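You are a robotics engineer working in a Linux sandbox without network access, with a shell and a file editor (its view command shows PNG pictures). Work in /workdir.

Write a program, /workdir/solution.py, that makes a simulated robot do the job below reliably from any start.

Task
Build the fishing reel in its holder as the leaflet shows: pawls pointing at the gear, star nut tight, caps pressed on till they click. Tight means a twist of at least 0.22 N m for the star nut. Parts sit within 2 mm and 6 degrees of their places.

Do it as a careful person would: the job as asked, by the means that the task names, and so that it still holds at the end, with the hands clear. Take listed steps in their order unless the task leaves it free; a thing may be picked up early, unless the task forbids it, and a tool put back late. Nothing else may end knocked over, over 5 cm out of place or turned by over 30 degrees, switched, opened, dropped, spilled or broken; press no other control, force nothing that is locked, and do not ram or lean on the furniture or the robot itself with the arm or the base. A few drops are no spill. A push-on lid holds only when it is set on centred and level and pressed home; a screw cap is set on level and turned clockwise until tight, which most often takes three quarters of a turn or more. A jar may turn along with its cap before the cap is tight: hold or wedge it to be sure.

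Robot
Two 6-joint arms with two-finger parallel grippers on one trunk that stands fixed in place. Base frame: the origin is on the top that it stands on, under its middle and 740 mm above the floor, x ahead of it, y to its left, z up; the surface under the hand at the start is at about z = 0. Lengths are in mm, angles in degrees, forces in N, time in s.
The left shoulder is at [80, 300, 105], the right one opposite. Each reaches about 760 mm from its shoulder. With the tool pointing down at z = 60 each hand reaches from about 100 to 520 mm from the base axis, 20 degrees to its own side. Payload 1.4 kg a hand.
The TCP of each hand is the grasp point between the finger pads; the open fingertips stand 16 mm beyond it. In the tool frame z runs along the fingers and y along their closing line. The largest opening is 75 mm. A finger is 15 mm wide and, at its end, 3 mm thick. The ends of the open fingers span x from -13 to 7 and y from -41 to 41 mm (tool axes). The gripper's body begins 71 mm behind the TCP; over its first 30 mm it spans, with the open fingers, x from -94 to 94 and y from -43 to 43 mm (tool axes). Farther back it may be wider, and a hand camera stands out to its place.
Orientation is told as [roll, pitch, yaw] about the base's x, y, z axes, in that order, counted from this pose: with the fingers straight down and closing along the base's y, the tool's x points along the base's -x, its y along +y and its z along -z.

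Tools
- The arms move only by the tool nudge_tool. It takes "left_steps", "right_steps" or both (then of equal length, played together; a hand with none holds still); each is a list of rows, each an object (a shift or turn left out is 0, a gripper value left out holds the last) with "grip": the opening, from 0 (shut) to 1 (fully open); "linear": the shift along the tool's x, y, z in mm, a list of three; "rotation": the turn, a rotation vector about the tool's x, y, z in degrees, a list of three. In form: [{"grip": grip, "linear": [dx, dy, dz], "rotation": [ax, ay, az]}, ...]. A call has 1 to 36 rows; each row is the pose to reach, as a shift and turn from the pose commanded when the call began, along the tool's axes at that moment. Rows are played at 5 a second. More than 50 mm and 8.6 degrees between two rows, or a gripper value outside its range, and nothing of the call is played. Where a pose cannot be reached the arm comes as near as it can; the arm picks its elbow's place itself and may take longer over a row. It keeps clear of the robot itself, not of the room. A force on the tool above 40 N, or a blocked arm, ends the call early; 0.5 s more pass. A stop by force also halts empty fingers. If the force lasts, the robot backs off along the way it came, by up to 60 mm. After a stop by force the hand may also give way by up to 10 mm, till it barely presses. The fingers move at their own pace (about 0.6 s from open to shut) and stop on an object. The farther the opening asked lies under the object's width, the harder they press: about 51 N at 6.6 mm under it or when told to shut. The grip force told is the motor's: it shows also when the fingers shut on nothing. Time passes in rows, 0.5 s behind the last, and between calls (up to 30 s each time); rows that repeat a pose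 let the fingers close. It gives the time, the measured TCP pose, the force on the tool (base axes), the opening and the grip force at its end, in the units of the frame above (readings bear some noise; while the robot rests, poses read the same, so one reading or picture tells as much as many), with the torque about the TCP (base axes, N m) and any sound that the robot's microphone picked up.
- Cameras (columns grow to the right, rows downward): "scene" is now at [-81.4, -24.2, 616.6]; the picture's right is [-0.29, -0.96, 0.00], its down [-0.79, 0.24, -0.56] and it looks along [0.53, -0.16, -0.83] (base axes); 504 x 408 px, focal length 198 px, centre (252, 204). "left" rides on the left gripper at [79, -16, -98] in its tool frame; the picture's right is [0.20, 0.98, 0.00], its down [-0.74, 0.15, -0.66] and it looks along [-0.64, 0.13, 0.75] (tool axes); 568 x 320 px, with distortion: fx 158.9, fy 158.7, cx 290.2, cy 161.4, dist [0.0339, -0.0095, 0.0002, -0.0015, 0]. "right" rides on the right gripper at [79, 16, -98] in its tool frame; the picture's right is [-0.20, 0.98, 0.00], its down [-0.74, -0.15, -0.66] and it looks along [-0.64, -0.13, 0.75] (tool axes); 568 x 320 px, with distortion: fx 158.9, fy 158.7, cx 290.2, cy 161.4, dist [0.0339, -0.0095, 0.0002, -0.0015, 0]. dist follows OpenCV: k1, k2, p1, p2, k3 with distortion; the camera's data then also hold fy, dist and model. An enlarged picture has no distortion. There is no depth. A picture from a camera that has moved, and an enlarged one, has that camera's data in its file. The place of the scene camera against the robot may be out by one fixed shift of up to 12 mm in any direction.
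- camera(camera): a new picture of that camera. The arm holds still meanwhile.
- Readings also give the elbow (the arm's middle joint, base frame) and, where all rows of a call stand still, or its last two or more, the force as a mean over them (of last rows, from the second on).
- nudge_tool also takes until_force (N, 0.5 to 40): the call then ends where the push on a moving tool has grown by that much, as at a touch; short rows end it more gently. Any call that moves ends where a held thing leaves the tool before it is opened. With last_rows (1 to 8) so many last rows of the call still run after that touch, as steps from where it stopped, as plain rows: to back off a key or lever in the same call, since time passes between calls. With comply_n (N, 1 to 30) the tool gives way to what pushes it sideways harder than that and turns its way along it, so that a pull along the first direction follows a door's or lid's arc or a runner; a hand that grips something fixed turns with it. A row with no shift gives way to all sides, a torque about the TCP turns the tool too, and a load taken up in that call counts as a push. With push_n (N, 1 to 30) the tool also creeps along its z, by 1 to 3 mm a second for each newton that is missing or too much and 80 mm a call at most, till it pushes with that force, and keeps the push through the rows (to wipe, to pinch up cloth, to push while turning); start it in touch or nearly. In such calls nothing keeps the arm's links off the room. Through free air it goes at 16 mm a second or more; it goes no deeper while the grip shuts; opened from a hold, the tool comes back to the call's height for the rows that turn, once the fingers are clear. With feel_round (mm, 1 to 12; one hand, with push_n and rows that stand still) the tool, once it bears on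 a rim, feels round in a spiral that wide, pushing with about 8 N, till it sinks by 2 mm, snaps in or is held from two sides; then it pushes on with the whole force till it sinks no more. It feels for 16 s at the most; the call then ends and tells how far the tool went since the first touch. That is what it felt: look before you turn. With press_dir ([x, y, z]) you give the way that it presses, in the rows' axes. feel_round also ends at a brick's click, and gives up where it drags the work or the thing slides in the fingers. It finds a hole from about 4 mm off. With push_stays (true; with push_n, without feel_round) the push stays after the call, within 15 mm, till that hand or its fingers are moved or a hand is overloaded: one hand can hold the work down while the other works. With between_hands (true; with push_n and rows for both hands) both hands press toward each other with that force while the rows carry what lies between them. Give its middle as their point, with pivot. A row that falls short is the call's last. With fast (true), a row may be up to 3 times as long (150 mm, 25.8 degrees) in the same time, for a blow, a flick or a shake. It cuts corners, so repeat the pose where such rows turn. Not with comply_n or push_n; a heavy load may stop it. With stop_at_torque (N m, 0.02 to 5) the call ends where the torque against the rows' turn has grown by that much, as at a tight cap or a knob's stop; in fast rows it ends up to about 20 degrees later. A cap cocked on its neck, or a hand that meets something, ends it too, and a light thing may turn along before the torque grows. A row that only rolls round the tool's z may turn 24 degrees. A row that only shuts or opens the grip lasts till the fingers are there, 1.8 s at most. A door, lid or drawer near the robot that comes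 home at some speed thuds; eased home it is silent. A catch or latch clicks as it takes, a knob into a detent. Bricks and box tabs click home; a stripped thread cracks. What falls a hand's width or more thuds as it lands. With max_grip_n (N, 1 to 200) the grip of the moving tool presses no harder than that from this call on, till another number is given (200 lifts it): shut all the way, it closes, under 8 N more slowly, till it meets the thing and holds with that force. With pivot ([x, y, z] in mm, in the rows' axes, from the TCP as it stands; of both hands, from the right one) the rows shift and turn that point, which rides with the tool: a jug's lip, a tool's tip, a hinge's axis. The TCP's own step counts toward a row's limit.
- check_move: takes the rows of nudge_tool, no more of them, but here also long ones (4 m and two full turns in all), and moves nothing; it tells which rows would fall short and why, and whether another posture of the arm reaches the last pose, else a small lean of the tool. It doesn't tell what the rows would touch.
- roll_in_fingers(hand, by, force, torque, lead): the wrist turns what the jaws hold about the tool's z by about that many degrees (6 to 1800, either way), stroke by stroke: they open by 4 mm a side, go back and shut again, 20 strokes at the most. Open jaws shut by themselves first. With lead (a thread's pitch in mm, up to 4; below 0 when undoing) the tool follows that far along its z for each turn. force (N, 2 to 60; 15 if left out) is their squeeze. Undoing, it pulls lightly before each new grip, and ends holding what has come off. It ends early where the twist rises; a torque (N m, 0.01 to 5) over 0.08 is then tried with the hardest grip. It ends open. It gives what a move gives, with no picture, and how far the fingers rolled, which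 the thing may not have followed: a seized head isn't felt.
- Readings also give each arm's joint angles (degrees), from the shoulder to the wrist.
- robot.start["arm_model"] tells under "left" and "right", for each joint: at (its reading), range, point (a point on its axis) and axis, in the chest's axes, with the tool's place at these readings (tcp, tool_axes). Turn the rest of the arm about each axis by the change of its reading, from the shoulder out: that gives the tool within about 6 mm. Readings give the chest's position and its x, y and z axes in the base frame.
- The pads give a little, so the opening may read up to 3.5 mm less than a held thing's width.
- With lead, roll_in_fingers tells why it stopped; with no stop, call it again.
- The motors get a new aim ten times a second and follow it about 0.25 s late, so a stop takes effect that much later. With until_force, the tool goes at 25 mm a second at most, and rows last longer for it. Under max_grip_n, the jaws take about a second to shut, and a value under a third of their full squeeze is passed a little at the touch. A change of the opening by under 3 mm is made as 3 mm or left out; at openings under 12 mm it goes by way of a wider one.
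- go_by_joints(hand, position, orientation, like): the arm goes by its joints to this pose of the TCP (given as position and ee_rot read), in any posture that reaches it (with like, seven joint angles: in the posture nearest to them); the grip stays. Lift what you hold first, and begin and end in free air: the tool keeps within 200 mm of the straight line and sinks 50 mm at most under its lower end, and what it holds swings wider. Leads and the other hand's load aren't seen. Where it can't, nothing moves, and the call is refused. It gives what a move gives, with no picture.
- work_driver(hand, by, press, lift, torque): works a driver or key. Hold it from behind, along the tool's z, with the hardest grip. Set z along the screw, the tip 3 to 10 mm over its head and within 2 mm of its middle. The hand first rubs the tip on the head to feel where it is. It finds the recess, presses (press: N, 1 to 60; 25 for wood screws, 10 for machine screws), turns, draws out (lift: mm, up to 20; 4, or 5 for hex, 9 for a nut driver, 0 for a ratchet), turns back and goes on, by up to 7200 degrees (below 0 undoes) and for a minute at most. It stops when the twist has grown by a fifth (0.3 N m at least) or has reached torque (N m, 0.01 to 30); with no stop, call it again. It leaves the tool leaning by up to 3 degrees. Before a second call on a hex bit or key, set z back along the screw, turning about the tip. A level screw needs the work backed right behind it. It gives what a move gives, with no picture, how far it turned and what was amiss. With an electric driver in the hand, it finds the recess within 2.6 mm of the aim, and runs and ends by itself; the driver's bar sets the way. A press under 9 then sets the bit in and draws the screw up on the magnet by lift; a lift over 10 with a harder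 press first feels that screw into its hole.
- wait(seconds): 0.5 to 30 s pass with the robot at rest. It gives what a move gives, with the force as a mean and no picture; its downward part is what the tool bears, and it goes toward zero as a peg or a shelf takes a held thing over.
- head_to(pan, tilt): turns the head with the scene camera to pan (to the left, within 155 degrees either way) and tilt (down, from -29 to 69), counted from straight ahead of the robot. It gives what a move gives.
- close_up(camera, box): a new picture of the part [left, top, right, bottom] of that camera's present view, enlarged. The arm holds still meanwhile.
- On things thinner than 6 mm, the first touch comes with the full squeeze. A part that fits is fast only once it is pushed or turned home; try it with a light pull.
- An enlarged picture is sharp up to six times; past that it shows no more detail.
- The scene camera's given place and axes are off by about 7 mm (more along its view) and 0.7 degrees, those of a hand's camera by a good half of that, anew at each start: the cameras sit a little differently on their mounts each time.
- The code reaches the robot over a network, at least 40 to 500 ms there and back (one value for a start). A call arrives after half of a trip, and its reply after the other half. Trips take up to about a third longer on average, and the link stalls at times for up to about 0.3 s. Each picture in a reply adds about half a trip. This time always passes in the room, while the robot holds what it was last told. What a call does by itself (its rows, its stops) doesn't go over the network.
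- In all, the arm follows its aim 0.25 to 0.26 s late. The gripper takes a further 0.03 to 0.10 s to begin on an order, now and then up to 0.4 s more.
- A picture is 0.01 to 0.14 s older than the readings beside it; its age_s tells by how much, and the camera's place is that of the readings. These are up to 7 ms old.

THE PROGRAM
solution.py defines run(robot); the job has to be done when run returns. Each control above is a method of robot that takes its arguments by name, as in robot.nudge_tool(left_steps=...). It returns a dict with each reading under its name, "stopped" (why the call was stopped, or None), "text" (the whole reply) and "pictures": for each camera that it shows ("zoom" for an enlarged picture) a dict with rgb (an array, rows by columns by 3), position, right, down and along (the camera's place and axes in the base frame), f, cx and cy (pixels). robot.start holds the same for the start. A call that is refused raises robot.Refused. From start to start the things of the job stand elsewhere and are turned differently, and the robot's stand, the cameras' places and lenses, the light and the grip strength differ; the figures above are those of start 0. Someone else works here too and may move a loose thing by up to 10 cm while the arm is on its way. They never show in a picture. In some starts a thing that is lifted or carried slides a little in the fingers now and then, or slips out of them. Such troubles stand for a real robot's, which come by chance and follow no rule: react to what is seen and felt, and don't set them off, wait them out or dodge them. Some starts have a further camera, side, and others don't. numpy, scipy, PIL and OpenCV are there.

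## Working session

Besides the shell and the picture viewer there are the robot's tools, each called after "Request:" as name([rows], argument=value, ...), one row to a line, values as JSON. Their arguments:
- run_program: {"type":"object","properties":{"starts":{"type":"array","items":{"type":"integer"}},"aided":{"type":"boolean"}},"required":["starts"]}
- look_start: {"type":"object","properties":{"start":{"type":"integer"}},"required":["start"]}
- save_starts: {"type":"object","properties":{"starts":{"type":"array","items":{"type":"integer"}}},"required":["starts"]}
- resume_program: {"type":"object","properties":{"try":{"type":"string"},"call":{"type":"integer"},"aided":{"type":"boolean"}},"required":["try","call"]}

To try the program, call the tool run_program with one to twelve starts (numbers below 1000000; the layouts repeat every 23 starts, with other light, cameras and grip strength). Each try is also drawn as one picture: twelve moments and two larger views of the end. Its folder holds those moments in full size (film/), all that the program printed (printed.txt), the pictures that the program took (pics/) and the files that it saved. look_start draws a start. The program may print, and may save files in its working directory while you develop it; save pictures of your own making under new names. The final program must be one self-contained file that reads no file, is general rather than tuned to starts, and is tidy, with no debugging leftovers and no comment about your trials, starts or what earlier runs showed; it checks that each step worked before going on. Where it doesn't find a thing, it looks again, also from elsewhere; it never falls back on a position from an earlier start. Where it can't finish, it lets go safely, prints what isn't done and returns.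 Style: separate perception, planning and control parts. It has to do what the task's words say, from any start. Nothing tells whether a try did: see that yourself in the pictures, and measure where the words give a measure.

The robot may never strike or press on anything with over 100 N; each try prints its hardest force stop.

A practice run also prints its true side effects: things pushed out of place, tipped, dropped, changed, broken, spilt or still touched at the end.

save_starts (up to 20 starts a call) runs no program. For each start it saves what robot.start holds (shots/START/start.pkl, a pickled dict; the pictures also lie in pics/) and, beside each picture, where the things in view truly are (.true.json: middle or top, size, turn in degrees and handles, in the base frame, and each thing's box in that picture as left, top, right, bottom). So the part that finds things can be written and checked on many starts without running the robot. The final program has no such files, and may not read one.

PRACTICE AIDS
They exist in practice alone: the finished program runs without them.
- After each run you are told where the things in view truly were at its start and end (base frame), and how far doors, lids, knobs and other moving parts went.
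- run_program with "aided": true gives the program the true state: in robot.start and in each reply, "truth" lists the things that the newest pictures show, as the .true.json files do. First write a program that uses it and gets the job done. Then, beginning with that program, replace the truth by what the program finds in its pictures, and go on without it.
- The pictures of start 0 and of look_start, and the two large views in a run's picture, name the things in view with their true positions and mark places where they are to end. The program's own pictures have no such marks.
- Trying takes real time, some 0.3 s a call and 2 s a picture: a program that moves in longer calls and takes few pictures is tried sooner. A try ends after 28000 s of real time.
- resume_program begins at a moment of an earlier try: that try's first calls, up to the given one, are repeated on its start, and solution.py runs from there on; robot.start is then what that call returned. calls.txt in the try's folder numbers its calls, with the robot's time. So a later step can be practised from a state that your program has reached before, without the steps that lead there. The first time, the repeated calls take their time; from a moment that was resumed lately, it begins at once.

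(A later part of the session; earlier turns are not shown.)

```bash
cd /workdir && wc -l src/*.py && cat src/55_planning.py
```

```text
    16 src/00_head.py
   122 src/10_geometry.py
    78 src/15_kinematics.py
   271 src/20_solids.py
   187 src/25_parts.py
   261 src/30_vision.py
    43 src/35_cameras.py
   231 src/40_finding.py
   151 src/42_scene.py
   207 src/45_hand_eye.py
   359 src/55_planning.py
   215 src/60_control.py
   588 src/70_job.py
  2729 total

# ======================================================================================================
# Planning: how each part is held, where it goes, and how the arm gets there
# ======================================================================================================

LEANS = (10, 17, 3, 24, 31, -8, 38, 44)
LONG_LEANS = LEANS + (47, 50, 54, 58, 62, 66, 70)
EASY_REACH = 640.0
DRAWN = (PAWL, GEAR, BEARING, PRESSURE_PLATE, SLEEVE, NUT, SPINDLE_CAP, HANDLE, HANDLE_CAP)
ALL_WAYS = tuple(range(0, 360, 15))


class Hold:
    """A way to hold a kind: the hand's directions in the part's frame, the part's width between the fingers,
    the height of the fingertips' lowest corner on it, and the height of what they can touch first, if anything."""

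    def __init__(self, ways, width, height=0.0, floor=0.0, force=200.0):
        self.ways, self.width, self.height, self.floor, self.force = ways, width, height, floor, force

    def tool(self, way, lean):
        """The tool's pose in the part's frame."""
        axes = tool_axes(way, lean)
        tips = 0.06 * lean * heading(way) + (self.height + 6.4 * abs(math.sin(math.radians(lean)))) * UP
        return Pose(tips - FINGERTIP * axes[:, 2], axes)


HOLDS = {
    PLATE: [Hold(ALL_WAYS, 12, 45, None), Hold(ALL_WAYS, 12, 60, None)],
    PAWL: [Hold(tuple(half + k for half in (0, 180) for k in (-24, -12, 0, 12, 24)), 14.8, 3.0)],
    GEAR: [Hold(tuple(11.25 + 22.5 * k for k in range(16)), 36.3)],
    BEARING: [Hold(ALL_WAYS, 24, 0.8)],
    SPOOL: [Hold(ALL_WAYS, 35.8, 23.65, 23.65)],
    WASHER: [Hold(ALL_WAYS, 34, -2.0, None, 12.0)],
    PRESSURE_PLATE: [Hold(ALL_WAYS, 34)],
    SLEEVE: [Hold(ALL_WAYS, 20)],
    NUT: [Hold(tuple(range(30, 360, 60)), 44, 1.5)],
    SPINDLE_CAP: [Hold(ALL_WAYS, 19, 1.5)],
    HANDLE: [Hold(ALL_WAYS, 18, 9, None), Hold(ALL_WAYS, 18, 16, None)],
    HANDLE_CAP: [Hold(ALL_WAYS, 16, 1.5)],
    GUARD: [Hold((0, 180), 11.8, 28, None), Hold((90, 270), 45.6, 30, None)],
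}
SPANNER_HOLD = Hold(tuple(range(0, 360, 60)), 38, -1.5)
PRESSING_GAPS = {PLATE: 0, PAWL: 10, GEAR: 17, BEARING: 16, SPOOL: 28, WASHER: 20, PRESSURE_PLATE: 20, SLEEVE: 15.5,
                 SPINDLE_CAP: 0, HANDLE: 11.5, HANDLE_CAP: 0, GUARD: 0}


class Seat:
    """A part's place on another thing. The part goes straight down onto it from the entry height,
    and may be let go up to the drop above it. A firm seat is a push fit."""

    def __init__(self, kind, base, x, y, z, entry, yaw=0.0, drop=0.0, firm=False):
        self.kind, self.base, self.pose = kind, base, Pose.upright(x, y, z, yaw)
        self.rise, self.drop, self.firm = entry - z, drop, firm


SEATS = [
    Seat(PLATE, HOLDER, 0, 0, HOLDER_TOP, 30),
    Seat(PAWL, PLATE, PAWL_PIN, 0, 5.8, PAWL_PIN_TOP, 180, drop=2),
    Seat(PAWL, PLATE, -PAWL_PIN, 0, 5.8, PAWL_PIN_TOP, drop=2),
    Seat(GEAR, PLATE, 0, 0, 7.0, SPINDLE_TOP, drop=24),
    Seat(BEARING, PLATE, 0, 0, 16.0, SPINDLE_TOP, drop=12, firm=True),
    Seat(SPOOL, PLATE, 0, 0, 18.0, SPINDLE_TOP, 20),
    Seat(BEARING, PLATE, 0, 0, 46.0, SPINDLE_TOP, drop=12, firm=True),
    Seat(WASHER, PLATE, 0, 0, 54.0, SPINDLE_TOP, drop=7),
    Seat(PRESSURE_PLATE, PLATE, 0, 0, 57.0, SPINDLE_TOP, drop=3),
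    Seat(SLEEVE, PLATE, 0, 0, 65.0, SPINDLE_TOP, drop=3),
    Seat(NUT, PLATE, 0, 0, 77.0, SPINDLE_TOP),
    Seat(SPINDLE_CAP, PLATE, 0, 0, 90.3, SPINDLE_TOP, firm=True),
    Seat(HANDLE, SPOOL, HANDLE_PIN, 0, 23.65, HANDLE_PIN_TOP, drop=3),
    Seat(HANDLE, SPOOL, -HANDLE_PIN, 0, 23.65, HANDLE_PIN_TOP, drop=3),
    Seat(HANDLE_CAP, SPOOL, HANDLE_PIN, 0, 49.0, HANDLE_PIN_TOP, firm=True),
    Seat(HANDLE_CAP, SPOOL, -HANDLE_PIN, 0, 49.0, HANDLE_PIN_TOP, firm=True),
    Seat(GUARD, PLATE, 0, GUARD_PINS, 4.6, GUARD_PIN_TOP),
]
STEPS = SEATS[:5] + SEATS[1:3] + SEATS[5:]  # the pawls are checked once more before the spool hides them
CLICKING = (SPINDLE_CAP, HANDLE_CAP)


class Grasp:
    """A hold with one direction and lean: the part's pose in the tool's frame, and the room on each side of it."""

    def __init__(self, hold, way, lean, spare=6.0):
        self.hold, self.way, self.lean, self.spare = hold, way, lean, spare
        self.part = hold.tool(way, lean).inverse()

    @property
    def opening(self):
        return self.hold.width + 2 * self.spare


class Room:
    """The free room for one arm, among the things of the scene, the robot's trunk and its other arm."""

    def __init__(self, scene, posture, other, but=()):
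        self.posture = posture
        shapes = [thing.placed for thing in scene.things if thing.state != HELD and thing not in but] + other.blockers()
        trunk = np.concatenate([FEET.solids[0].cloud(6.0)[k] for k in range(0, 20)] + MAST.solids[0].cloud(0))
        self.points = np.concatenate([pose(shape.cloud) for shape, pose in shapes] + [scene.clutter, trunk])
        self.tree = cKDTree(self.points)

    def around_hand(self, tool, gap, above=-FAR, load=None):
        """The distance from the hand, and from its load, to the nearest point above some height."""
        points = self.points[self.tree.query_ball_point(tool((-10, 0, -45)), 150)]
        points = points[points[:, 2] > above]
        least = tool(camera_shape(self.posture.linkage.sign).corners)[:, 2].min()
        least = min(least, tool(hand_shape(round(gap)).pieces[-1])[:, 2].min())
        if len(points):
            local = tool.inverse()(points)
            shapes = [(hand_shape(round(gap)), local), (camera_shape(self.posture.linkage.sign), local)]
            shapes += [(load[0], load[1].inverse()(local))] if load else []
            least = min([least] + [shape.distances(inner).min() for shape, inner in shapes])
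        return float(least)

    def around_arm(self, joints):
        rods = self.posture.linkage.links(joints + self.posture.errors[:6])
        least = min(min(rod.a[2], rod.b[2]) - rod.radius for rod in rods)
        for rod in rods:
            near = self.tree.query_ball_point((rod.a + rod.b) / 2, norm(rod.b - rod.a) / 2 + rod.radius + 20)
            least = min([least] + ([rod.distances(self.points[near]).min()] if near else []))
        return float(min(least, self.off_own_foot(joints)))

    def off_own_foot(self, joints):
        linkage, tool = self.posture.linkage, self.posture.tool_at(joints)
        if linkage.reach_to(tool.p) > 330:
            return FAR
        hand = tool(np.concatenate([camera_shape(linkage.sign).corners, hand_shape(30).corners]))
        return min(rod.distances(hand).min() for rod in (Capsule(flat(linkage.base), linkage.base, 45), linkage.links(joints)[0]))

    def around(self, joints, gap, load=None):
        tool = self.posture.tool_at(joints)
        lowest = min(lowest_point(hand_shape(round(gap)), tool)[2], lowest_point(load[0], tool @ load[1])[2] if load else FAR)
        return min(self.around_hand(tool, gap, load=load), self.around_arm(joints), lowest)

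    def effort(self, tool, least_room=3.0):
        """How awkward a pose is for the arm; infinite where it can't be taken."""
        joints, room = self.posture.nearest_joints(tool)
        if room < least_room:
            return math.inf
        shunned = sum(4 * math.exp(-(norm(tool.p - pose.p) / 50) ** 2 - (tool.turn_to(pose) / 25) ** 2)
                      for pose in self.posture.shunned)
        return (max(0.0, 10 - room) / 4 + abs(joints[4]) / 40 + (joints[5] / 100) ** 2 + shunned
                + max(0.0, 36 - self.off_own_foot(joints)) / 10)

    def tightness(self, tool, gap, wanted, least):
        """How cramped it is for a hand that comes straight down to a pose; infinite where it doesn't fit."""
        room = self.around_hand(tool, gap, lowest_point(hand_shape(round(gap)), tool)[2] + wanted / 2)
        if room < least or self.around_arm(self.posture.nearest_joints(tool)[0]) < 3:
            return math.inf
        return 3 * max(0.0, wanted - room) / wanted

    def route(self, goal, gap, load=None):
        """Joint angles to pass on the way to a goal, as low as is safe, or None if no way is free."""
        start, linkage = self.posture.read, self.posture.linkage
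        ends = [(self.posture.tool_at(joints), self.around(joints, gap, load)) for joints in (start, goal)]

        def lifted(tool, height, reach=FAR):
            inward = max(0.0, linkage.reach_to(tool.p) - reach) * heading(linkage.direction_to(tool.p))
            return self.posture.nearest_joints(tool.raised(max(0.0, height - tool.p[2])).shifted(-inward))[0]

        def spare_room(path, bar):
            worst = FAR
            for a, b in zip(path, path[1:]):
                steps = 1 + int(norm(linkage.tool(a).p - linkage.tool(b).p) / 20 + np.abs(b - a).max() / 8)
                for joints in np.linspace(a, b, steps + 1)[1:]:
                    place = self.posture.tool_at(joints).p
                    needed = min([16.0] + [room - 2 + 0.3 * norm(place - tool.p) for tool, room in ends])
                    worst = min(worst, self.around(joints, gap, load) - needed)
                    if worst < bar:
                        return worst
            return worst

        best, most = None, -9.0
        (here, _), (there, _) = ends
        for height, reaches in itertools.product((0, 70, 100, 135, 170, 210, 260), ((), (0,), (1,), (0, 1))):
            path = [start, lifted(here, height)] + [lifted((here, there)[end], height, 220) for end in reaches]
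            path += [lifted(there, height), goal]
            room = spare_room(path, most)
            if room > most:
                best, most = [b for a, b in zip(path, path[1:]) if np.abs(b - a).max() > 0.01], room
            if most >= 0:
                break
        return best


def lowest_point(shape, pose):
    corners = pose(shape.corners)
    return corners[corners[:, 2].argmin()]


def grasps_of(room, thing, leans):
    """The grasps that an arm can take on a thing as it stands, each with its cost, the best first."""
    found = []
    for rank, hold in enumerate(HOLDS[thing.kind]):
        for way, lean in itertools.product(hold.ways, leans):
            tool = thing.pose @ hold.tool(way, lean)
            cost = rank + abs(lean - 10) / 12 + room.effort(tool) + 0.3 * room.effort(tool.raised(15), 1.0)
            if cost < math.inf and thing.kind.shape.distances(hold.tool(way, lean)(fingertips(hold.width + 2))).min() > -0.5:
                found.append((cost, Grasp(hold, way, lean)))
    return sorted(found, key=lambda item: item[0])


def fingertips(gap):
    return np.concatenate([piece for piece in hand_shape(round(gap)).pieces[:-2]])


def crowding(room, thing, grasp):
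    """How cramped a grasp is. The fingers open less wide where that helps."""
    options = []
    for spare in (6.0, 3.5):
        cost = room.tightness(thing.pose @ grasp.part.inverse(), grasp.hold.width + 2 * spare, min(spare, 5.0), 1.5)
        options.append((cost + (6 - spare) / 2, spare))
        if cost == 0:
            break
    cost, grasp.spare = min(options)
    return cost


class Setting:
    """How a held part is set down: its pose there, and how far above that the hand has to let go."""

    def __init__(self, turn, short, cost):
        self.turn, self.short, self.cost = turn, short, cost


def settings_of(room, kind, grasp, place, rise, drop, known=None, turns=None):
    """The best way to set a held part straight down on a place from some height, or None."""
    known = {} if known is None else known
    period = kind.period or 15
    options = []
    for turn in np.arange(0, 360, period) if turns is None else turns:
        key = (round(grasp.way + turn) % 360, grasp.lean, grasp.hold)
        if key not in known:
            tool = place @ Pose(R=rot_z(turn)) @ grasp.part.inverse()
            known[key] = (0.0, 0.5 * room.effort(tool) + room.effort(tool.raised(rise + 8)))
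            if known[key][1] < math.inf:
                shorts = np.linspace(0, drop, 1 + min(int(drop / 2), 5))
                costs = [short / 10 + max(room.tightness(tool.raised(short), grasp.hold.width + wider, 5.0, 1.5)
                                          for wider in (0, 7)) for short in shorts]
                known[key] = (shorts[np.argmin(costs)], known[key][1] + min(costs))
        options.append(Setting(turn, *known[key]))
    best = min(options, key=lambda setting: setting.cost)
    return best if best.cost < math.inf else None


def plan_move(room, thing, place, rise, drop, leans=LEANS, turns=None):
    """The best grasp that lets an arm take a thing and set it on a place: cost and grasp, or None."""
    best, known = None, {}
    for cost, grasp in grasps_of(room, thing, leans):
        if best and cost + 0.5 > best[0]:
            break
        setting = settings_of(room, thing.kind, grasp, place, rise, drop, known, turns)
        if setting and (best is None or cost + setting.cost < best[0]):
            cost += setting.cost + crowding(room, thing, grasp)
            if cost < (best[0] if best else math.inf):
                best = (cost, grasp)
    return best


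def plan_press(room, kind, place, rise):
    """The tool's pose with its fingertips on top of a part in its place, or None."""
    height, options = min(kind.shape.height, 36.0) if kind is SPOOL else kind.shape.height, []
    for way, lean in itertools.product(ALL_WAYS, LEANS):
        tool = place @ Hold((), 0, height).tool(way, lean).shifted(0.17 * np.sign(lean) * min(abs(lean), 24) * heading(way))
        options.append((abs(lean - 3) / 12 + room.effort(tool) + room.effort(tool.raised(rise)), tool))
    for cost, tool in sorted(options, key=lambda option: option[0]):
        if cost < math.inf and room.tightness(tool, PRESSING_GAPS[kind] + 3, 5.0, 1.5) < math.inf:
            return tool
    return None


class Stroke:
    """A pose of the shut hand on a thing, told from the thing's foot, and the shift that draws the thing along."""

    def __init__(self, style, tool, shift):
        self.style, self.tool, self.shift = style, tool, shift

    def poses(self, thing):
        return [self.tool.shifted(thing.pose.p + share * self.shift) for share in (0, 0.5, 1)]


def plan_stroke(room, thing, failed=()):
    """How an arm can draw a far thing nearer, or None. The hand lies on its side, with the fingertips behind
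    the thing or in its bore. Styles of stroke that have failed are put last."""
    shape, linkage, options = thing.kind.shape, room.posture.linkage, []
    tips = fingertips(0)[fingertips(0)[:, 2] > 0]
    farthest = min(45.0, linkage.reach_to(thing.pose.p) - EASY_REACH + 20)
    styles = {(shape.radius + 3, 90): 0, (shape.radius + 3, 66): 1.5, (3, 66): 2, (0, 66): 3, (3, 90): 5, (-3, 90): 7}
    for turn, lean, sign, style in itertools.product((0, -12, 12, -24, 24, -36, 36), range(40, 75, 2), (1, -1), styles):
        direction = linkage.direction_to(thing.pose.p) + turn
        axes = tool_axes(direction, lean, sign * style[1])
        corners = tips @ axes.T
        lowest = corners[corners[:, 2] < corners[:, 2].min() + 0.3].mean(0)
        tool = Pose(style[0] * heading(direction) + (shape.height - 1) * UP - lowest, axes)
        cost = room.effort(tool.shifted(thing.pose.p)) + lean / 12 + styles[style] + 4 * failed.count(style)
        if cost < math.inf:
            options += [(cost + 2 / share, Stroke(style, tool, -share * farthest * heading(direction))) for share in (1, 0.5)]
    for least, (_, stroke) in itertools.product((6.0, 1.5), sorted(options, key=lambda option: option[0])):
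        load = (shape, stroke.poses(thing)[0].inverse() @ thing.pose)
        if all(room.around_hand(tool, 0, load=load) > least and room.around_arm(room.posture.nearest_joints(tool)[0]) > 3
               and room.effort(tool) < math.inf for tool in stroke.poses(thing)):
            return stroke
    return None


def free_swing(room, tool, about, gap):
    """How far the hand can turn clockwise about an upright axis."""
    for angle in range(0, 220, 10):
        turned = tool.turned(rot_z(-angle), about)
        if room.effort(turned) + room.effort(turned.raised(12), 1.0) == math.inf or room.tightness(turned.raised(8), gap, 5.0, 1.5) == math.inf:
            return angle - 10
    return 210


def viewpoint(room, point, distance, hidden=lambda eye: 0.0, gap=50.0):
    """Joint angles from which the hand's camera looks down on a point from about some distance, or None.

    A function tells which share of what is to be seen is hidden from a camera's place.
    """
    linkage = room.posture.linkage
    options = []
    for turn, lean, (back, height) in itertools.product((0, -25, 25, -50, 50, -80, 80), (5, 20, 35, 50),
                                                        ((35, 75), (55, 110), (85, 145), (130, 150), (190, 170), (260, 200))):
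        direction = linkage.direction_to(point) + turn
        tool = Pose(point - back * heading(direction) + height * UP, tool_axes(direction, lean))
        cost = room.effort(tool) + lean / 25 + abs(math.hypot(back, height) - distance) / 30
        options.append((cost + (8 * hidden(tool(lens_of(linkage.sign))) if cost < math.inf else 0), tool))
    for cost, tool in sorted(options, key=lambda option: option[0]):
        joints = room.posture.nearest_joints(tool)[0]
        if cost < math.inf and room.around(joints, gap) > 22:
            return joints
    return None


def with_twins(kind, turns):
    """Some turns of a kind, with all those after which it looks the same."""
    return [turn + twin for turn in turns for twin in np.arange(0, 360, kind.period or 15)]


def free_spots(scene, thing, linkage, goal, reach=320.0, away_from=None):
    """Places on the bare table with room around them, at about some reach of an arm; the handiest first."""
    taken = ~ndimage.binary_closing(scene.bare, iterations=2) | scene.unknown
    for shape, pose in [(FEET, Pose())] + [other.placed for other in scene.things if other.state != HELD]:
        taken |= (shape.distances(pose.inverse()(CELLS.reshape(-1, 3))) < 6).reshape(taken.shape)
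    room = CELL * ndimage.distance_transform_edt(~taken) - thing.kind.shape.radius

    def distances(point):
        return np.linalg.norm(CELLS - flat(point), axis=2)

    fitter = np.array([linkage.base[0], math.copysign(linkage.base[1], goal[1]), 0])
    cost = np.maximum(np.abs(distances(linkage.base) - reach) - 70, 0) + np.maximum(distances(fitter) - 450, 0)
    cost += 3 * np.maximum(55 - room, 0) + 0.1 * distances(goal)
    if away_from is not None:
        cost += 4 * np.maximum(300 - distances(away_from), 0)
    cost[room < 8] = math.inf
    spots = []
    while len(spots) < 10 and cost.min() < 600:
        spots.append(CELLS.reshape(-1, 3)[cost.argmin()])
        cost[distances(spots[-1]) < 45] = math.inf
    return spots
```

```bash
cd /workdir && cat src/70_job.py
```

```text
# ======================================================================================================
# Control: the steps of the job
# ======================================================================================================

PARKED, ASIDE = (100, 220, 205, 26), (0, 200, 205, 26)
WORST_PLAN = 9.0
TABLE_DROP = 8.0
LIGHT_PUSH, FIRM_PUSH = 3.0, 27.0
SLIDING = (0.7, 0.3, 4.0), (0.7, 6.0, 4.0)
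FREE_TWIST, TIGHT_TWIST = 0.14, 0.42


class Stuck(Exception):
    """The job can't go on."""


class Bench:
    """The robot at the table: looking, travelling, taking things up and setting them down."""

    def __init__(self, robot):
        self.robot = robot
        self.scene = Scene()
        self.arms = [Arm(robot, side) for side in SIDES]
        self.overhead = Camera(robot, "scene")
        self.has_head = "head pan, tilt" in robot.start
        self.last_places = {}

    def other(self, arm):
        return self.arms[1 - self.arms.index(arm)]

    def room(self, arm, but=()):
        return Room(self.scene, arm.posture, self.other(arm).posture, but)

    def station(self, arm, direction, reach, height, lean):
        direction *= arm.linkage.sign
        return arm.linkage.solve(Pose(flat(arm.linkage.base) + reach * heading(direction) + height * UP,
                                      tool_axes(direction, lean)))[0]

    def go(self, arm, joints, opening=None):
        """Takes an arm to joint readings by a free way."""
        other = self.other(arm)
        if arm.load is None and other.load is None and not self.is_parked(other):
            self.park(other)
        load = (arm.load.kind.shape, arm.grasp.part) if arm.load else None
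        path = self.room(arm).route(joints, max(arm.gap, opening or 0), load)
        if path is None:
            raise Trouble("no free way for the arm")
        arm.travel(path, opening, 30.0 if load else 42.0)

    def is_parked(self, arm):
        return np.abs(arm.posture.read - self.station(arm, *PARKED)).max() < 6

    def park(self, arm, station=PARKED):
        path = self.room(arm).route(self.station(arm, *station), arm.gap)
        if path is None:
            raise Trouble("no free way for the arm")
        arm.travel(path)

    def start(self):
        """Looks over the table with the arms as they stand and with the arms drawn aside."""
        calibrated = [arm.eye.calibrate() for arm in self.arms]
        self.survey()
        for arm, done in zip(self.arms, calibrated):
            if done:
                arm.eye.look_round(self.scene, flat(arm.tool.p) * [0.9, 0.7, 0], 250.0)
            lifted = Pose(flat(arm.tool.p) + max(arm.tool.p[2], 180) * UP, rot_y(-20) @ arm.tool.R)
            arm.travel([arm.posture.nearest_joints(lifted)[0], self.station(arm, *ASIDE)])
            arm.aim_known = False
            done = done or arm.eye.calibrate()
            arm.travel([self.station(arm, *PARKED)])
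            if not (done or arm.eye.calibrate()):
                raise Stuck("the fingertips don't show in the hand's camera")
        self.survey()

    def survey(self):
        cells = CELLS[::3, ::3].reshape(-1, 3)
        cells = cells[within_reach(cells)]
        blockers = [(MAST, Pose())] + [blocker for arm in self.arms for blocker in arm.posture.blockers()]
        for pan in (-30, 30) if self.has_head else (0,):
            if self.has_head:
                self.robot.head_to(pan=pan, tilt=57)
                pose = camera_pose(self.robot.camera(camera="scene")["pictures"]["scene"])
                pictures = self.overhead.take(pose, cells[cells[:, 1] * np.sign(pan) > -200], 4.5)
            else:
                pictures = self.overhead.take(self.overhead.told, cells, 6.0)
            head = [] if self.has_head else [(HEAD, Pose())]
            self.scene.survey(View.stitched(pictures, camera_pose(pictures[0]), blockers + head))

    def inspect(self, arm, point, reach=70.0):
        """Goes to look at a place from near by; returns the things that were seen there."""
        joints = viewpoint(self.room(arm), point, reach)
        if joints is None:
            raise Trouble("no place to look from")
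        self.go(arm, joints, 50.0)
        return arm.eye.look_round(self.scene, flat(point), reach)

    def search(self, kind):
        """Looks for a loose thing of a kind till one is known for sure; after all looks the likeliest has to do."""
        for _ in self.looks(kind):
            if any(thing.merit >= SURE for thing in self.scene.loose(kind)):
                return
        if not self.scene.loose(kind):
            raise Stuck(f"no {kind.name} is to be seen")
        self.scene.loose(kind)[0].merits[kind] = SURE

    def looks(self, kind):
        """Looks where a kind was last, at what might be it, and all over the table; pauses after each look."""
        visited = []

        def second_looks():
            for thing in self.scene.might_be(kind):
                if all(norm(thing.pose.p - place) > 30 for place in visited):
                    visited.append(thing.pose.p)
                    thing.merits[thing.kind] = min(thing.merit, SURE - 0.05)
                    yield self.glance(thing.middle, 70.0)

        yield
        if kind in self.last_places:
            yield self.glance(self.last_places.pop(kind))
        yield from second_looks()
        for _ in range(2):
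            self.scene.searched[:] = False
            for station in (PARKED, ASIDE):
                for arm in self.arms:
                    self.park(arm, station)
                yield self.survey()
            yield from second_looks()
            while (point := self.scene.least_searched()) is not None:
                self.scene.searched |= np.linalg.norm(CELLS - point, axis=2) < 130
                yield self.glance(point)
                yield from second_looks()

    def glance(self, point, reach=170.0):
        for arm in sorted(self.arms, key=lambda arm: abs(arm.linkage.reach_to(point) - 350)):
            with contextlib.suppress(Trouble):
                return self.inspect(arm, point, reach)

    def confirm(self, arm, thing):
        """Goes to look at a thing from near by, and returns it as it is found there."""
        seen = self.inspect(arm, thing.middle, 70.0 + thing.kind.shape.radius / 2)
        seen = [other for other in self.scene.loose(thing.kind) if other in seen and other.merit >= SURE]
        if not seen:
            self.forget(thing)
            raise Trouble(f"the {thing.kind.name} isn't where it was")
        return min(seen, key=lambda other: norm(other.pose.p - thing.pose.p))

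    def sight(self, arm, thing, zoom=4.0, **options):
        """Finds a known thing again from where the hand is."""
        view = arm.eye.view(thing.middle + min(thing.kind.shape.radius + 6, 60) * round_directions(8), zoom)
        others = [other.placed for other in self.scene.near(thing.pose.p, 100, [thing]) if other.kind is not LEAFLET]
        others += [(arm.load.kind.shape, arm.load.pose)] if arm.load else []
        return view and arm.eye.insist(view, thing, others, **options)

    def pick(self, arm, thing, grasp):
        """Takes a thing up and finds how it sits in the fingers."""
        hold, shape = grasp.hold, thing.kind.shape
        zoom = 4.5 if shape.radius < 30 else 2.5
        above = shape.height - hold.height + 10
        near = min(above, 40.0) - 6
        self.go(arm, arm.posture.nearest_joints((thing.pose @ grasp.part.inverse()).raised(above))[0], grasp.opening)
        for height, lower, play in ((above, near, 3.0), (near, 4.0, 1.0)):
            if not self.sight(arm, thing, zoom, play=play):
                raise Trouble(f"the {thing.kind.name} isn't where it was")
            target = thing.pose @ grasp.part.inverse()
            arm.settle(target.raised(height), within=grasp.spare / 2, tries=2)
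            arm.slide(target.raised(lower))
        touched = hold.floor is not None and arm.touch_down(target.raised(hold.floor - hold.height))
        if touched:
            arm.posture.felt(lowest_point(hand_shape(round(arm.gap)), arm.tool), thing.pose.p[2] + hold.floor)
        if not touched or hold.height > hold.floor:
            arm.settle(target, within=1.0, tries=2)
        else:
            arm.relax()
        arm.close(hold.force)
        if not -4.5 < arm.gap - hold.width < 2.5:
            arm.open(grasp.opening)
            arm.slide(arm.tool.raised(above))
            raise Trouble(f"the fingers missed the {thing.kind.name}")
        part = arm.tool.inverse() @ thing.pose
        part = part.turned(turn_onto(part.axis, part.axis * [1, 0, 1]), part((0, 0, hold.height + 4)))
        grasp.part = part.shifted([0, -part((0, 0, hold.height + 4))[1], 0])
        arm.load, arm.grasp, thing.state = thing, grasp, HELD
        arm.slide(arm.tool.raised(12))
        self.check_load(arm, (1.5, 0.4, 0.4 if touched else 0.9), (0.7, 0.7, 5))

    def check_load(self, arm, shift=(0.3, 0.15, 0.15), turn=(0.3, 0.3, 1.0), view=None):
        """Looks how the load sits in the fingers now."""
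        kind, grasp = arm.load.kind, arm.grasp
        view = view or self.grip_view(arm)
        others = [(other.kind.shape, arm.tool.inverse() @ other.pose) for other in self.scene.near(arm.tool.p, 50)]
        fit, slid = (arm.eye.held(view, kind, grasp.part, *doubt, others) for doubt in ((shift, turn), SLIDING))
        if slid.score > max(fit.score + 0.12, 0.3):
            grasp.part = slid.pose
        elif fit.score > 0.2:
            grasp.part = fit.pose
        arm.load.pose = arm.tool @ grasp.part

    def grip_view(self, arm):
        shape = arm.load.kind.shape
        return arm.eye.view(arm.tool([(0, 0, FINGERTIP)]), 4.0 if shape.radius < 30 else 2.0)

    def forget(self, thing):
        """Gives up the idea of where a thing is; it will be looked for around there first."""
        self.scene.things = [other for other in self.scene.things if other is not thing]
        self.last_places[thing.kind] = flat(thing.pose.p)

    def put_aside(self, arm):
        """Sets the load down on some free place."""
        for spot in free_spots(self.scene, arm.load, arm.linkage, arm.load.pose.p):
            if settings_of(self.room(arm), arm.load.kind, arm.grasp, Pose(spot), 10, TABLE_DROP, turns=ALL_WAYS):
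                return self.set_down(arm, Pose(spot), ALL_WAYS)
        raise Stuck(f"there is no free place for the {arm.load.kind.name}")

    def carry_to(self, arm, thing, spots, suits=lambda pose: True):
        """Sets a thing down on the first of some spots where that can be done, turned so that it suits."""
        room = self.room(arm)
        if not any(crowding(room, thing, grasp) < math.inf for _, grasp in grasps_of(room, thing, LONG_LEANS)):
            return False
        for spot in spots:
            turns = with_twins(thing.kind, [turn for turn in thing.kind.yaws(45) if suits(Pose(spot, rot_z(turn)))])
            plan = turns and plan_move(room, thing, Pose(spot), 10, 0, LONG_LEANS, turns)
            if plan:
                self.pick(arm, thing, plan[1])
                self.set_down(arm, Pose(spot), turns)
                return True
        return False

    def draw_in(self, arm, thing):
        """Draws a far thing nearer over the table, stroke by stroke; tells whether there was room for a stroke."""
        failed = []
        for count in range(8):
            reach = arm.linkage.reach_to(thing.pose.p)
            stroke = thing.kind in DRAWN and reach > EASY_REACH and plan_stroke(self.room(arm, [thing]), thing, failed)
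            if not stroke:
                return count > 0
            self.go(arm, arm.posture.nearest_joints(stroke.poses(thing)[0].raised(22))[0], 0.0)
            for height in (14, 7):
                if not self.sight(arm, thing, 3.5):
                    raise Trouble(f"the {thing.kind.name} isn't where it was")
                arm.settle(stroke.poses(thing)[0].raised(height), within=1.5, tries=2)
            for tool in stroke.poses(thing)[::2]:
                arm.slide(tool, 5.0, free=False, push=LIGHT_PUSH)
            arm.slide(arm.tool.raised(20), free=False)
            thing.pose, thing.unsure = thing.pose.shifted(0.6 * stroke.shift), 12.0
            if not self.sight(arm, thing, 3.0, yaw_play=15.0):
                break
            if arm.linkage.reach_to(thing.pose.p) > reach - 6:
                failed.append(stroke.style)
        return True

    def in_the_way(self, arm, thing):
        """The loose thing that most keeps a hand from taking or drawing a thing, or None."""
        loose = [other for other in self.scene.near(thing.pose.p, 260, [thing]) if other.state == LOOSE and other.kind is not WASHER]
        room = self.room(arm, loose)
        grasp = next((grasp for _, grasp in grasps_of(room, thing, LONG_LEANS) if crowding(room, thing, grasp) < math.inf), None)
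        stroke = None if grasp else plan_stroke(self.room(arm, loose + [thing]), thing)
        tools = [thing.pose @ grasp.part.inverse()] if grasp else stroke.poses(thing) if stroke else []
        shapes = hand_shape(round(grasp.opening) if grasp else 0), camera_shape(arm.linkage.sign)

        def distance(other):
            points = other.pose(other.kind.shape.cloud)
            return min([FAR] + [shape.distances(tool.inverse()(points)).min() for tool in tools for shape in shapes])

        return min((other for other in loose if distance(other) < 25), key=distance, default=None)

    def make_handy(self, arm, thing, goal, suits=lambda pose: True, away_from=None, depth=0):
        """Takes one step toward having a thing where it suits: carries it, draws it in, or clears its neighbour away."""
        def spots(reach):
            return free_spots(self.scene, thing, arm.linkage, goal, reach, away_from)[:6]

        far = arm.linkage.reach_to(thing.pose.p) > 590
        if self.draw_in(arm, thing) or self.carry_to(arm, thing, spots(320), suits) or far and self.carry_to(arm, thing, spots(480)):
            return
        blocker = self.in_the_way(arm, thing)
        if blocker is None or depth > 2:
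            raise Trouble(f"the {thing.kind.name} can't be taken")
        helper = min(self.arms, key=lambda arm: arm.linkage.reach_to(blocker.pose.p))
        self.make_handy(helper, self.confirm(helper, blocker), goal, away_from=thing.pose.p, depth=depth + 1)

    def set_down(self, arm, place, turns=None):
        """Sets the load down on the table."""
        setting = settings_of(self.room(arm), arm.load.kind, arm.grasp, place, 10, TABLE_DROP, turns=turns)
        if setting is None:
            raise Trouble(f"the {arm.load.kind.name} can't be set down")
        place = place @ Pose(R=rot_z(setting.turn))
        self.go(arm, arm.posture.nearest_joints(place.raised(18) @ arm.grasp.part.inverse())[0])
        self.check_load(arm)
        tool = place @ arm.grasp.part.inverse()
        arm.slide(tool.raised(6))
        arm.touch_down(tool.raised(3), 12.0 - setting.short)
        arm.relax()
        thing = arm.load
< truncated lines 294-298 >
...ngertips are above some height."""
        thing, opening = arm.load, arm.grasp.hold.width + 7
        thing.pose, thing.state = thing.pose.levelled(), state
        arm.load = None
        arm.open(opening)
        arm.slide(arm.tool.raised(max(clear_of + 6 - arm.tool((0, 0, FINGERTIP))[2], 5)), 12.0)
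        arm.grasp = None


class Builder(Bench):
    """Fits the parts one after the other."""

    def __init__(self, robot):
        super().__init__(robot)
        self.fitted, self.fitter = {}, None
        self.twist, self.tight_grips = 0.0, 0

    def seat_pose(self, seat):
        return self.scene.one(seat.base).pose @ seat.pose

    def best_plan(self, thing, seat):
        """The arm that can best bring a thing to a seat, with cost and grasp; or None."""
        plans = [(plan_move(self.room(arm), thing, self.seat_pose(seat), seat.rise, seat.drop), arm) for arm in self.arms]
        plans = [(arm, *plan) for plan, arm in plans if plan and plan[0] < WORST_PLAN]
        return min(plans, key=lambda plan: plan[1], default=None)

    def fetch(self, seat):
        """Gets a part for a seat into a hand that can fit it."""
        for _ in range(10):
            self.search(seat.kind)
            known = self.scene.loose(seat.kind)[:seat.kind.count]
            plans = {thing: self.best_plan(thing, seat) for thing in known if thing.merit > 0.8 * known[0].merit}
            thing = min(plans, key=lambda thing: plans[thing][1] if plans[thing] else WORST_PLAN)
            arm = plans[thing][0] if plans[thing] else min(self.arms, key=lambda arm: arm.linkage.reach_to(thing.pose.p))
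            thing = self.confirm(arm, thing)
            plan = self.best_plan(thing, seat)
            if plan and plan[0] is arm:
                self.pick(arm, thing, plan[2])
                return arm
            if not plan:
                self.make_handy(arm, thing, self.seat_pose(seat).p, lambda pose: self.best_plan(Thing(thing.kind, pose), seat))
        raise Trouble(f"the {seat.kind.name} can't be brought to its place")

    def sight_seat(self, arm, seat):
        """Looks at the load, the holder and the thing that carries the seat."""
        holder, base = self.scene.one(HOLDER), self.scene.one(seat.base)
        near = arm.eye.view(arm.tool([(0, 0, FINGERTIP)]), 4.0 if seat.kind.shape.radius < 30 else 2.0)
        wide = arm.eye.view([holder.middle], 1.8)
        if arm.load:
            self.check_load(arm, view=near)
            for view in (near, wide):
                view.blockers.append((arm.load.kind.shape, arm.grasp.part))
        fitted = [thing for thing in self.scene.things if thing.state == FITTED]
        found = arm.eye.insist(wide, holder, [thing.placed for thing in fitted], 0.25, play=holder.unsure / 2, yaw_play=0.5)
        holder.unsure = 0.4
        if base is not holder:
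            others = [thing.placed for thing in fitted if thing is not base]
            found = arm.eye.follow(wide, base, others, 0.2, 0.7, 2.0) or found
            found = arm.eye.follow(near, base, others, 0.2, 0.7, 1.0) or found
        if not found:
            raise Trouble(f"the {base.kind.name} doesn't show")

    def insert(self, arm, seat):
        """Brings the load over its seat, lines it up by sight and lowers it."""
        kind = arm.load.kind
        setting = settings_of(self.room(arm), kind, arm.grasp, self.seat_pose(seat), seat.rise, seat.drop)
        if setting is None:
            self.put_aside(arm)
            raise Trouble(f"the {kind.name} has to be taken anew")

        def tool(height):
            return (self.seat_pose(seat) @ Pose(R=rot_z(setting.turn))).raised(height) @ arm.grasp.part.inverse()

        over = HOLDER_TOP + SPINDLE_TOP - self.seat_pose(seat).p[2] if seat.base is not HOLDER else seat.rise
        self.go(arm, arm.posture.nearest_joints(tool(over + 15))[0])
        if over > seat.rise:
            self.sight_seat(arm, seat)
            arm.settle(tool(over + 8), within=2.5, tries=1)
            arm.slide(tool(seat.rise + 12), 15.0)
        arm.clicks = 0
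        for attempt, (ahead, aside) in enumerate(((0, 0), (0, 0), (1, 0), (-1, 0), (0, 1), (0, -1))):
            for height in (7, 2.5) if attempt == 0 else (2.5,):
                self.sight_seat(arm, seat)
                arm.slide(tool(seat.rise + height))
            self.sight_seat(arm, seat)
            trial = flat(arm.tool.R @ [ahead, aside, 0])
            arm.settle(tool(seat.rise + 2).shifted(trial), arm.grasp.part.p)
            depth = max(seat.rise - 7, setting.short - 1)
            arm.slide(tool(depth).shifted(trial), 3.0, free=False)
            if kind is NUT or self.height_over(arm, seat) < seat.rise - 3.5:
                break
            arm.slide(tool(seat.rise + 4), free=False)
        else:
            raise Trouble(f"the {kind.name} won't go on")
        self.fitted[seat] = arm.load
        if kind is NUT:
            return arm.press(arm.tool.raised(-10), 5.0)
        lowered = arm.lower(tool(setting.short))
        if seat.firm:
            arm.press(tool(setting.short), FIRM_PUSH, 0.0 if setting.short else 8.0)
        elif not setting.short or not lowered and self.height_over(arm, seat) > seat.drop + 3:
            arm.press(tool(setting.short), LIGHT_PUSH if self.height_over(arm, seat) < 3 else FIRM_PUSH / 2)
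        arm.relax()
        thing = arm.load
        self.let_go(arm, FITTED, self.seat_pose(seat).p[2] + max(seat.rise, kind.shape.height + setting.short))
        thing.pose, thing.unsure = self.seat_pose(seat) @ Pose(R=rot_z(setting.turn)), 1.0

    def see_home(self, arm, seat):
        """Looks whether a part sits on its seat, and presses it down while it doesn't."""
        thing = self.fitted[seat]
        for tries_left in (2, 1, 0):
            off = self.measure(arm, seat)
            home = off.p[2] < 4.5 and arm.clicks if seat.kind in CLICKING else off.p[2] < (1.3 if seat.firm else 2.5)
            straight = seat.kind is not PAWL or abs(off.yaw) < 3
            if home and straight or not tries_left:
                break
            if home:
                self.straighten(arm, seat, off.yaw)
            else:
                self.press_home(arm, seat, thing)
        if not home and (off.p[2] > 3.5 or seat.kind in CLICKING):
            raise Stuck(f"the {seat.kind.name} doesn't go home")
        thing.pose = Pose(self.seat_pose(seat).p, thing.pose.R)

    def straighten(self, arm, seat, turned):
        """Grips a pawl on its pin and turns it back."""
        pawl = self.fitted[seat]
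        pawl.pose = Pose(self.seat_pose(seat).p + 1.5 * UP, pawl.pose.R)
        plan = plan_move(self.room(arm, [pawl]), pawl, self.seat_pose(seat).raised(1.5), 0, 0)
        if plan:
            grasp = plan[1]
            tool = pawl.pose @ grasp.part.inverse()
            self.go(arm, arm.posture.nearest_joints(tool.raised(14))[0], grasp.opening)
            self.sight_seat(arm, seat)
            tool = Pose(self.seat_pose(seat).p + 1.5 * UP, pawl.pose.R) @ grasp.part.inverse()
            for height in (8, 0):
                arm.settle(tool.raised(height), within=0.6)
            arm.close(200.0)
            arm.slide(arm.tool.turned(rot_z(-turned), self.seat_pose(seat).p), free=False)
            arm.open(grasp.opening)
            arm.slide(arm.tool.raised(14))

    def press_home(self, arm, seat, thing):
        """Presses on a part from above with the fingertips."""
        place = Pose(self.seat_pose(seat).p, thing.pose.R)
        clear = max(seat.rise - seat.kind.shape.height, seat.drop, thing.pose.p[2] - place.p[2]) + 8
        tool = plan_press(self.room(arm, [thing]), seat.kind, place, clear)
        if tool is None:
            raise Stuck(f"the {seat.kind.name} can't be pressed home")
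        self.go(arm, arm.posture.nearest_joints(tool.raised(clear))[0], PRESSING_GAPS[seat.kind])
        self.sight_seat(arm, seat)
        arm.settle(tool.raised(clear - 4), within=0.8)
        arm.lower(tool)
        arm.press(tool, FIRM_PUSH if seat.firm else FIRM_PUSH / 2, 8.0)
        arm.relax()
        arm.slide(tool.raised(clear), 12.0)

    def measure(self, arm, seat):
        """Looks how a part sits, from elsewhere if need be; returns its pose in its seat's frame."""
        thing = self.fitted[seat]
        place = Pose(self.seat_pose(seat).p, thing.pose.R)
        others = [other.placed for other in self.scene.things if other.state == FITTED and other is not thing]

        def hidden(eye):
            return hidden_share(thing.kind.shape, place, eye, others)

        for distance in (None, 70.0, 120.0):
            joints = distance and viewpoint(self.room(arm), thing.middle, distance, hidden)
            if joints is not None:
                self.go(arm, joints, 50.0)
            if distance or hidden(arm.tool(arm.eye.mount.p)) < 0.5:
                self.sight_seat(arm, seat)
                fit = arm.eye.seated(thing.kind, Pose(self.seat_pose(seat).p, place.R), seat.rise + 2, others)
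                if fit.score > 0.3:
                    thing.pose = Pose(flat(self.seat_pose(seat).p) + fit.pose.p[2] * UP, rot_z(fit.pose.yaw))
                    return self.seat_pose(seat).inverse() @ fit.pose
        self.forget(self.fitted.pop(seat))
        raise Trouble(f"the {seat.kind.name} isn't on its seat")

    def height_over(self, arm, seat):
        return arm.load.pose.p[2] - self.seat_pose(seat).p[2]

    def screw_on(self, arm, seat):
        """Turns the nut stroke by stroke, till it is tight in two grips."""
        nut = self.fitted[seat]
        for _ in range(40):
            if not arm.load:
                self.grip_nut(arm, seat, nut)
            self.tight_grips = self.tight_grips + 1 if self.stroke(arm, seat) else 0
            arm.relax()
            nut.pose, nut.state = Pose(flat(self.seat_pose(seat).p) + nut.pose.p[2] * UP, rot_z(nut.pose.yaw)), FITTED
            arm.load = None
            arm.open(62)
            if self.tight_grips == 2:
                self.scene.one(SPOOL).turned = True
                arm.slide(arm.tool.raised(35), 12.0)
                if self.measure(arm, seat).p[2] > 2.5:
                    raise Stuck("the star nut jams on the thread")
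                return
        raise Stuck("the star nut doesn't get tight")

    def stroke(self, arm, seat):
        """Turns the nut as far as the wrist allows, by short steps once it resists; tells whether it got tight."""
        axis = self.seat_pose(seat).p
        tool = Pose(flat(axis) + (arm.load.pose.p[2] - 1) * UP, rot_z(arm.load.pose.yaw)) @ arm.grasp.part.inverse()
        left, twists = free_swing(self.room(arm), tool, axis, arm.gap), [0.0, 0.0]
        arm.slide(tool, free=False, push=5.0)
        while left > 0 and min(twists[-2:]) < TIGHT_TWIST and twists[-1] < 1.5 * TIGHT_TWIST:
            snug = self.twist > FREE_TWIST
            step = min(left, 3 if snug else 24 if self.height_over(arm, seat) < 2.5 else 75)
            tool = tool.raised(arm.tool.p[2] - 0.3 - tool.p[2])
            if not arm.swing(tool, axis, -step, 5.0, **{} if snug else {"stop_at_torque": 0.3}):
                self.twist = TIGHT_TWIST
                return False
            tool, left = tool.turned(rot_z(-step), axis), left - step
            twists.append(arm.twist)
            self.twist = max(arm.twist, 0.9 * self.twist)
        return twists[-1] >= TIGHT_TWIST

    def grip_nut(self, arm, seat, nut):
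        """Swings the open hand back over the nut, and grips it across its points."""
        room, grasps = self.room(arm), [Grasp(SPANNER_HOLD, way, 0) for way in SPANNER_HOLD.ways]
        for _ in range(3):
            axis, yaw = nut.pose.p, nut.pose.yaw
            grasp = max(grasps, key=lambda grasp: free_swing(room, nut.pose @ grasp.part.inverse(), axis, 62))
            above = (nut.pose @ grasp.part.inverse()).raised(6)
            if norm(flat(arm.tool.p - axis)) > 15:
                self.go(arm, arm.posture.nearest_joints(above.raised(30))[0], 62)
            angle = arm.posture.read[5] - arm.posture.nearest_joints(above)[0][5]
            arm.slide(above.turned(rot_z(-angle), axis), opening=62)
            arm.swing(above.turned(rot_z(-angle), axis), axis, angle)
            self.measure(arm, seat)
            nut.pose = Pose(nut.pose.p, rot_z(yaw + wrap(nut.pose.yaw - yaw, NUT.period)))
            if abs(wrap(nut.pose.yaw - yaw)) < 8 and norm(flat(arm.tool.p - axis)) < 15:
                break
        else:
            raise Trouble("the star nut can't be gripped")
        arm.slide(nut.pose @ grasp.part.inverse(), opening=52)
        arm.settle(nut.pose @ grasp.part.inverse(), within=0.8, tries=2)
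        arm.close(200.0)
        part = arm.tool.inverse() @ nut.pose
        grasp.part = part.shifted([0, -part.p[1], 0])
        arm.load, arm.grasp, nut.state = nut, grasp, HELD

    def fit(self, seat):
        """Fits one part, and begins again where a step goes wrong."""
        for _ in range(10):
            try:
                if seat not in self.fitted:
                    self.fitter = next((arm for arm in self.arms if arm.load), None) or self.fetch(seat)
                    self.insert(self.fitter, seat)
                return (self.screw_on if seat.kind is NUT else self.see_home)(self.fitter, seat)
            except Trouble as trouble:
                print("once more:", trouble)
                for arm in [arm for arm in self.arms if arm.load]:
                    self.recover(arm, seat, isinstance(trouble, Slip))
        raise Stuck(f"the {seat.kind.name} isn't fitted")

    def recover(self, arm, seat, slipped):
        """Draws a hand up after a trouble. A part that slipped out right over its seat may be on it."""
        thing, place = arm.load, self.seat_pose(seat)
        over_seat = norm(flat(thing.pose.p - place.p)) < 6
        if slipped or seat in self.fitted:
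            arm.load = None
            if over_seat:
                self.fitted[seat], thing.state, thing.pose = thing, FITTED, Pose(place.p, rot_z(thing.pose.yaw))
            else:
                self.forget(thing)
            arm.open(arm.grasp.hold.width + 7)
        arm.slide(arm.tool.raised(max(place.p[2] + seat.rise + 12 - thing.pose.p[2], 12) if over_seat else 12), free=False)

    def finish(self):
        """Sets down what is still in a hand, and draws the arms aside."""
        for arm in sorted(self.arms, key=lambda arm: arm.load is None):
            for step in (self.put_aside, self.park) if arm.load else (self.park,):
                with contextlib.suppress(Trouble, Stuck):
                    step(arm)


def run(robot):
    builder, done = Builder(robot), 0
    try:
        builder.start()
        for seat in STEPS:
            builder.fit(seat)
            done = max(done, SEATS.index(seat) + 1)
        print("The reel is built.")
    except (Stuck, Trouble) as reason:
        print(f"Stopped: {reason}. Not done:", ", ".join(seat.kind.name for seat in SEATS[done:]))
    finally:
        builder.finish()
```

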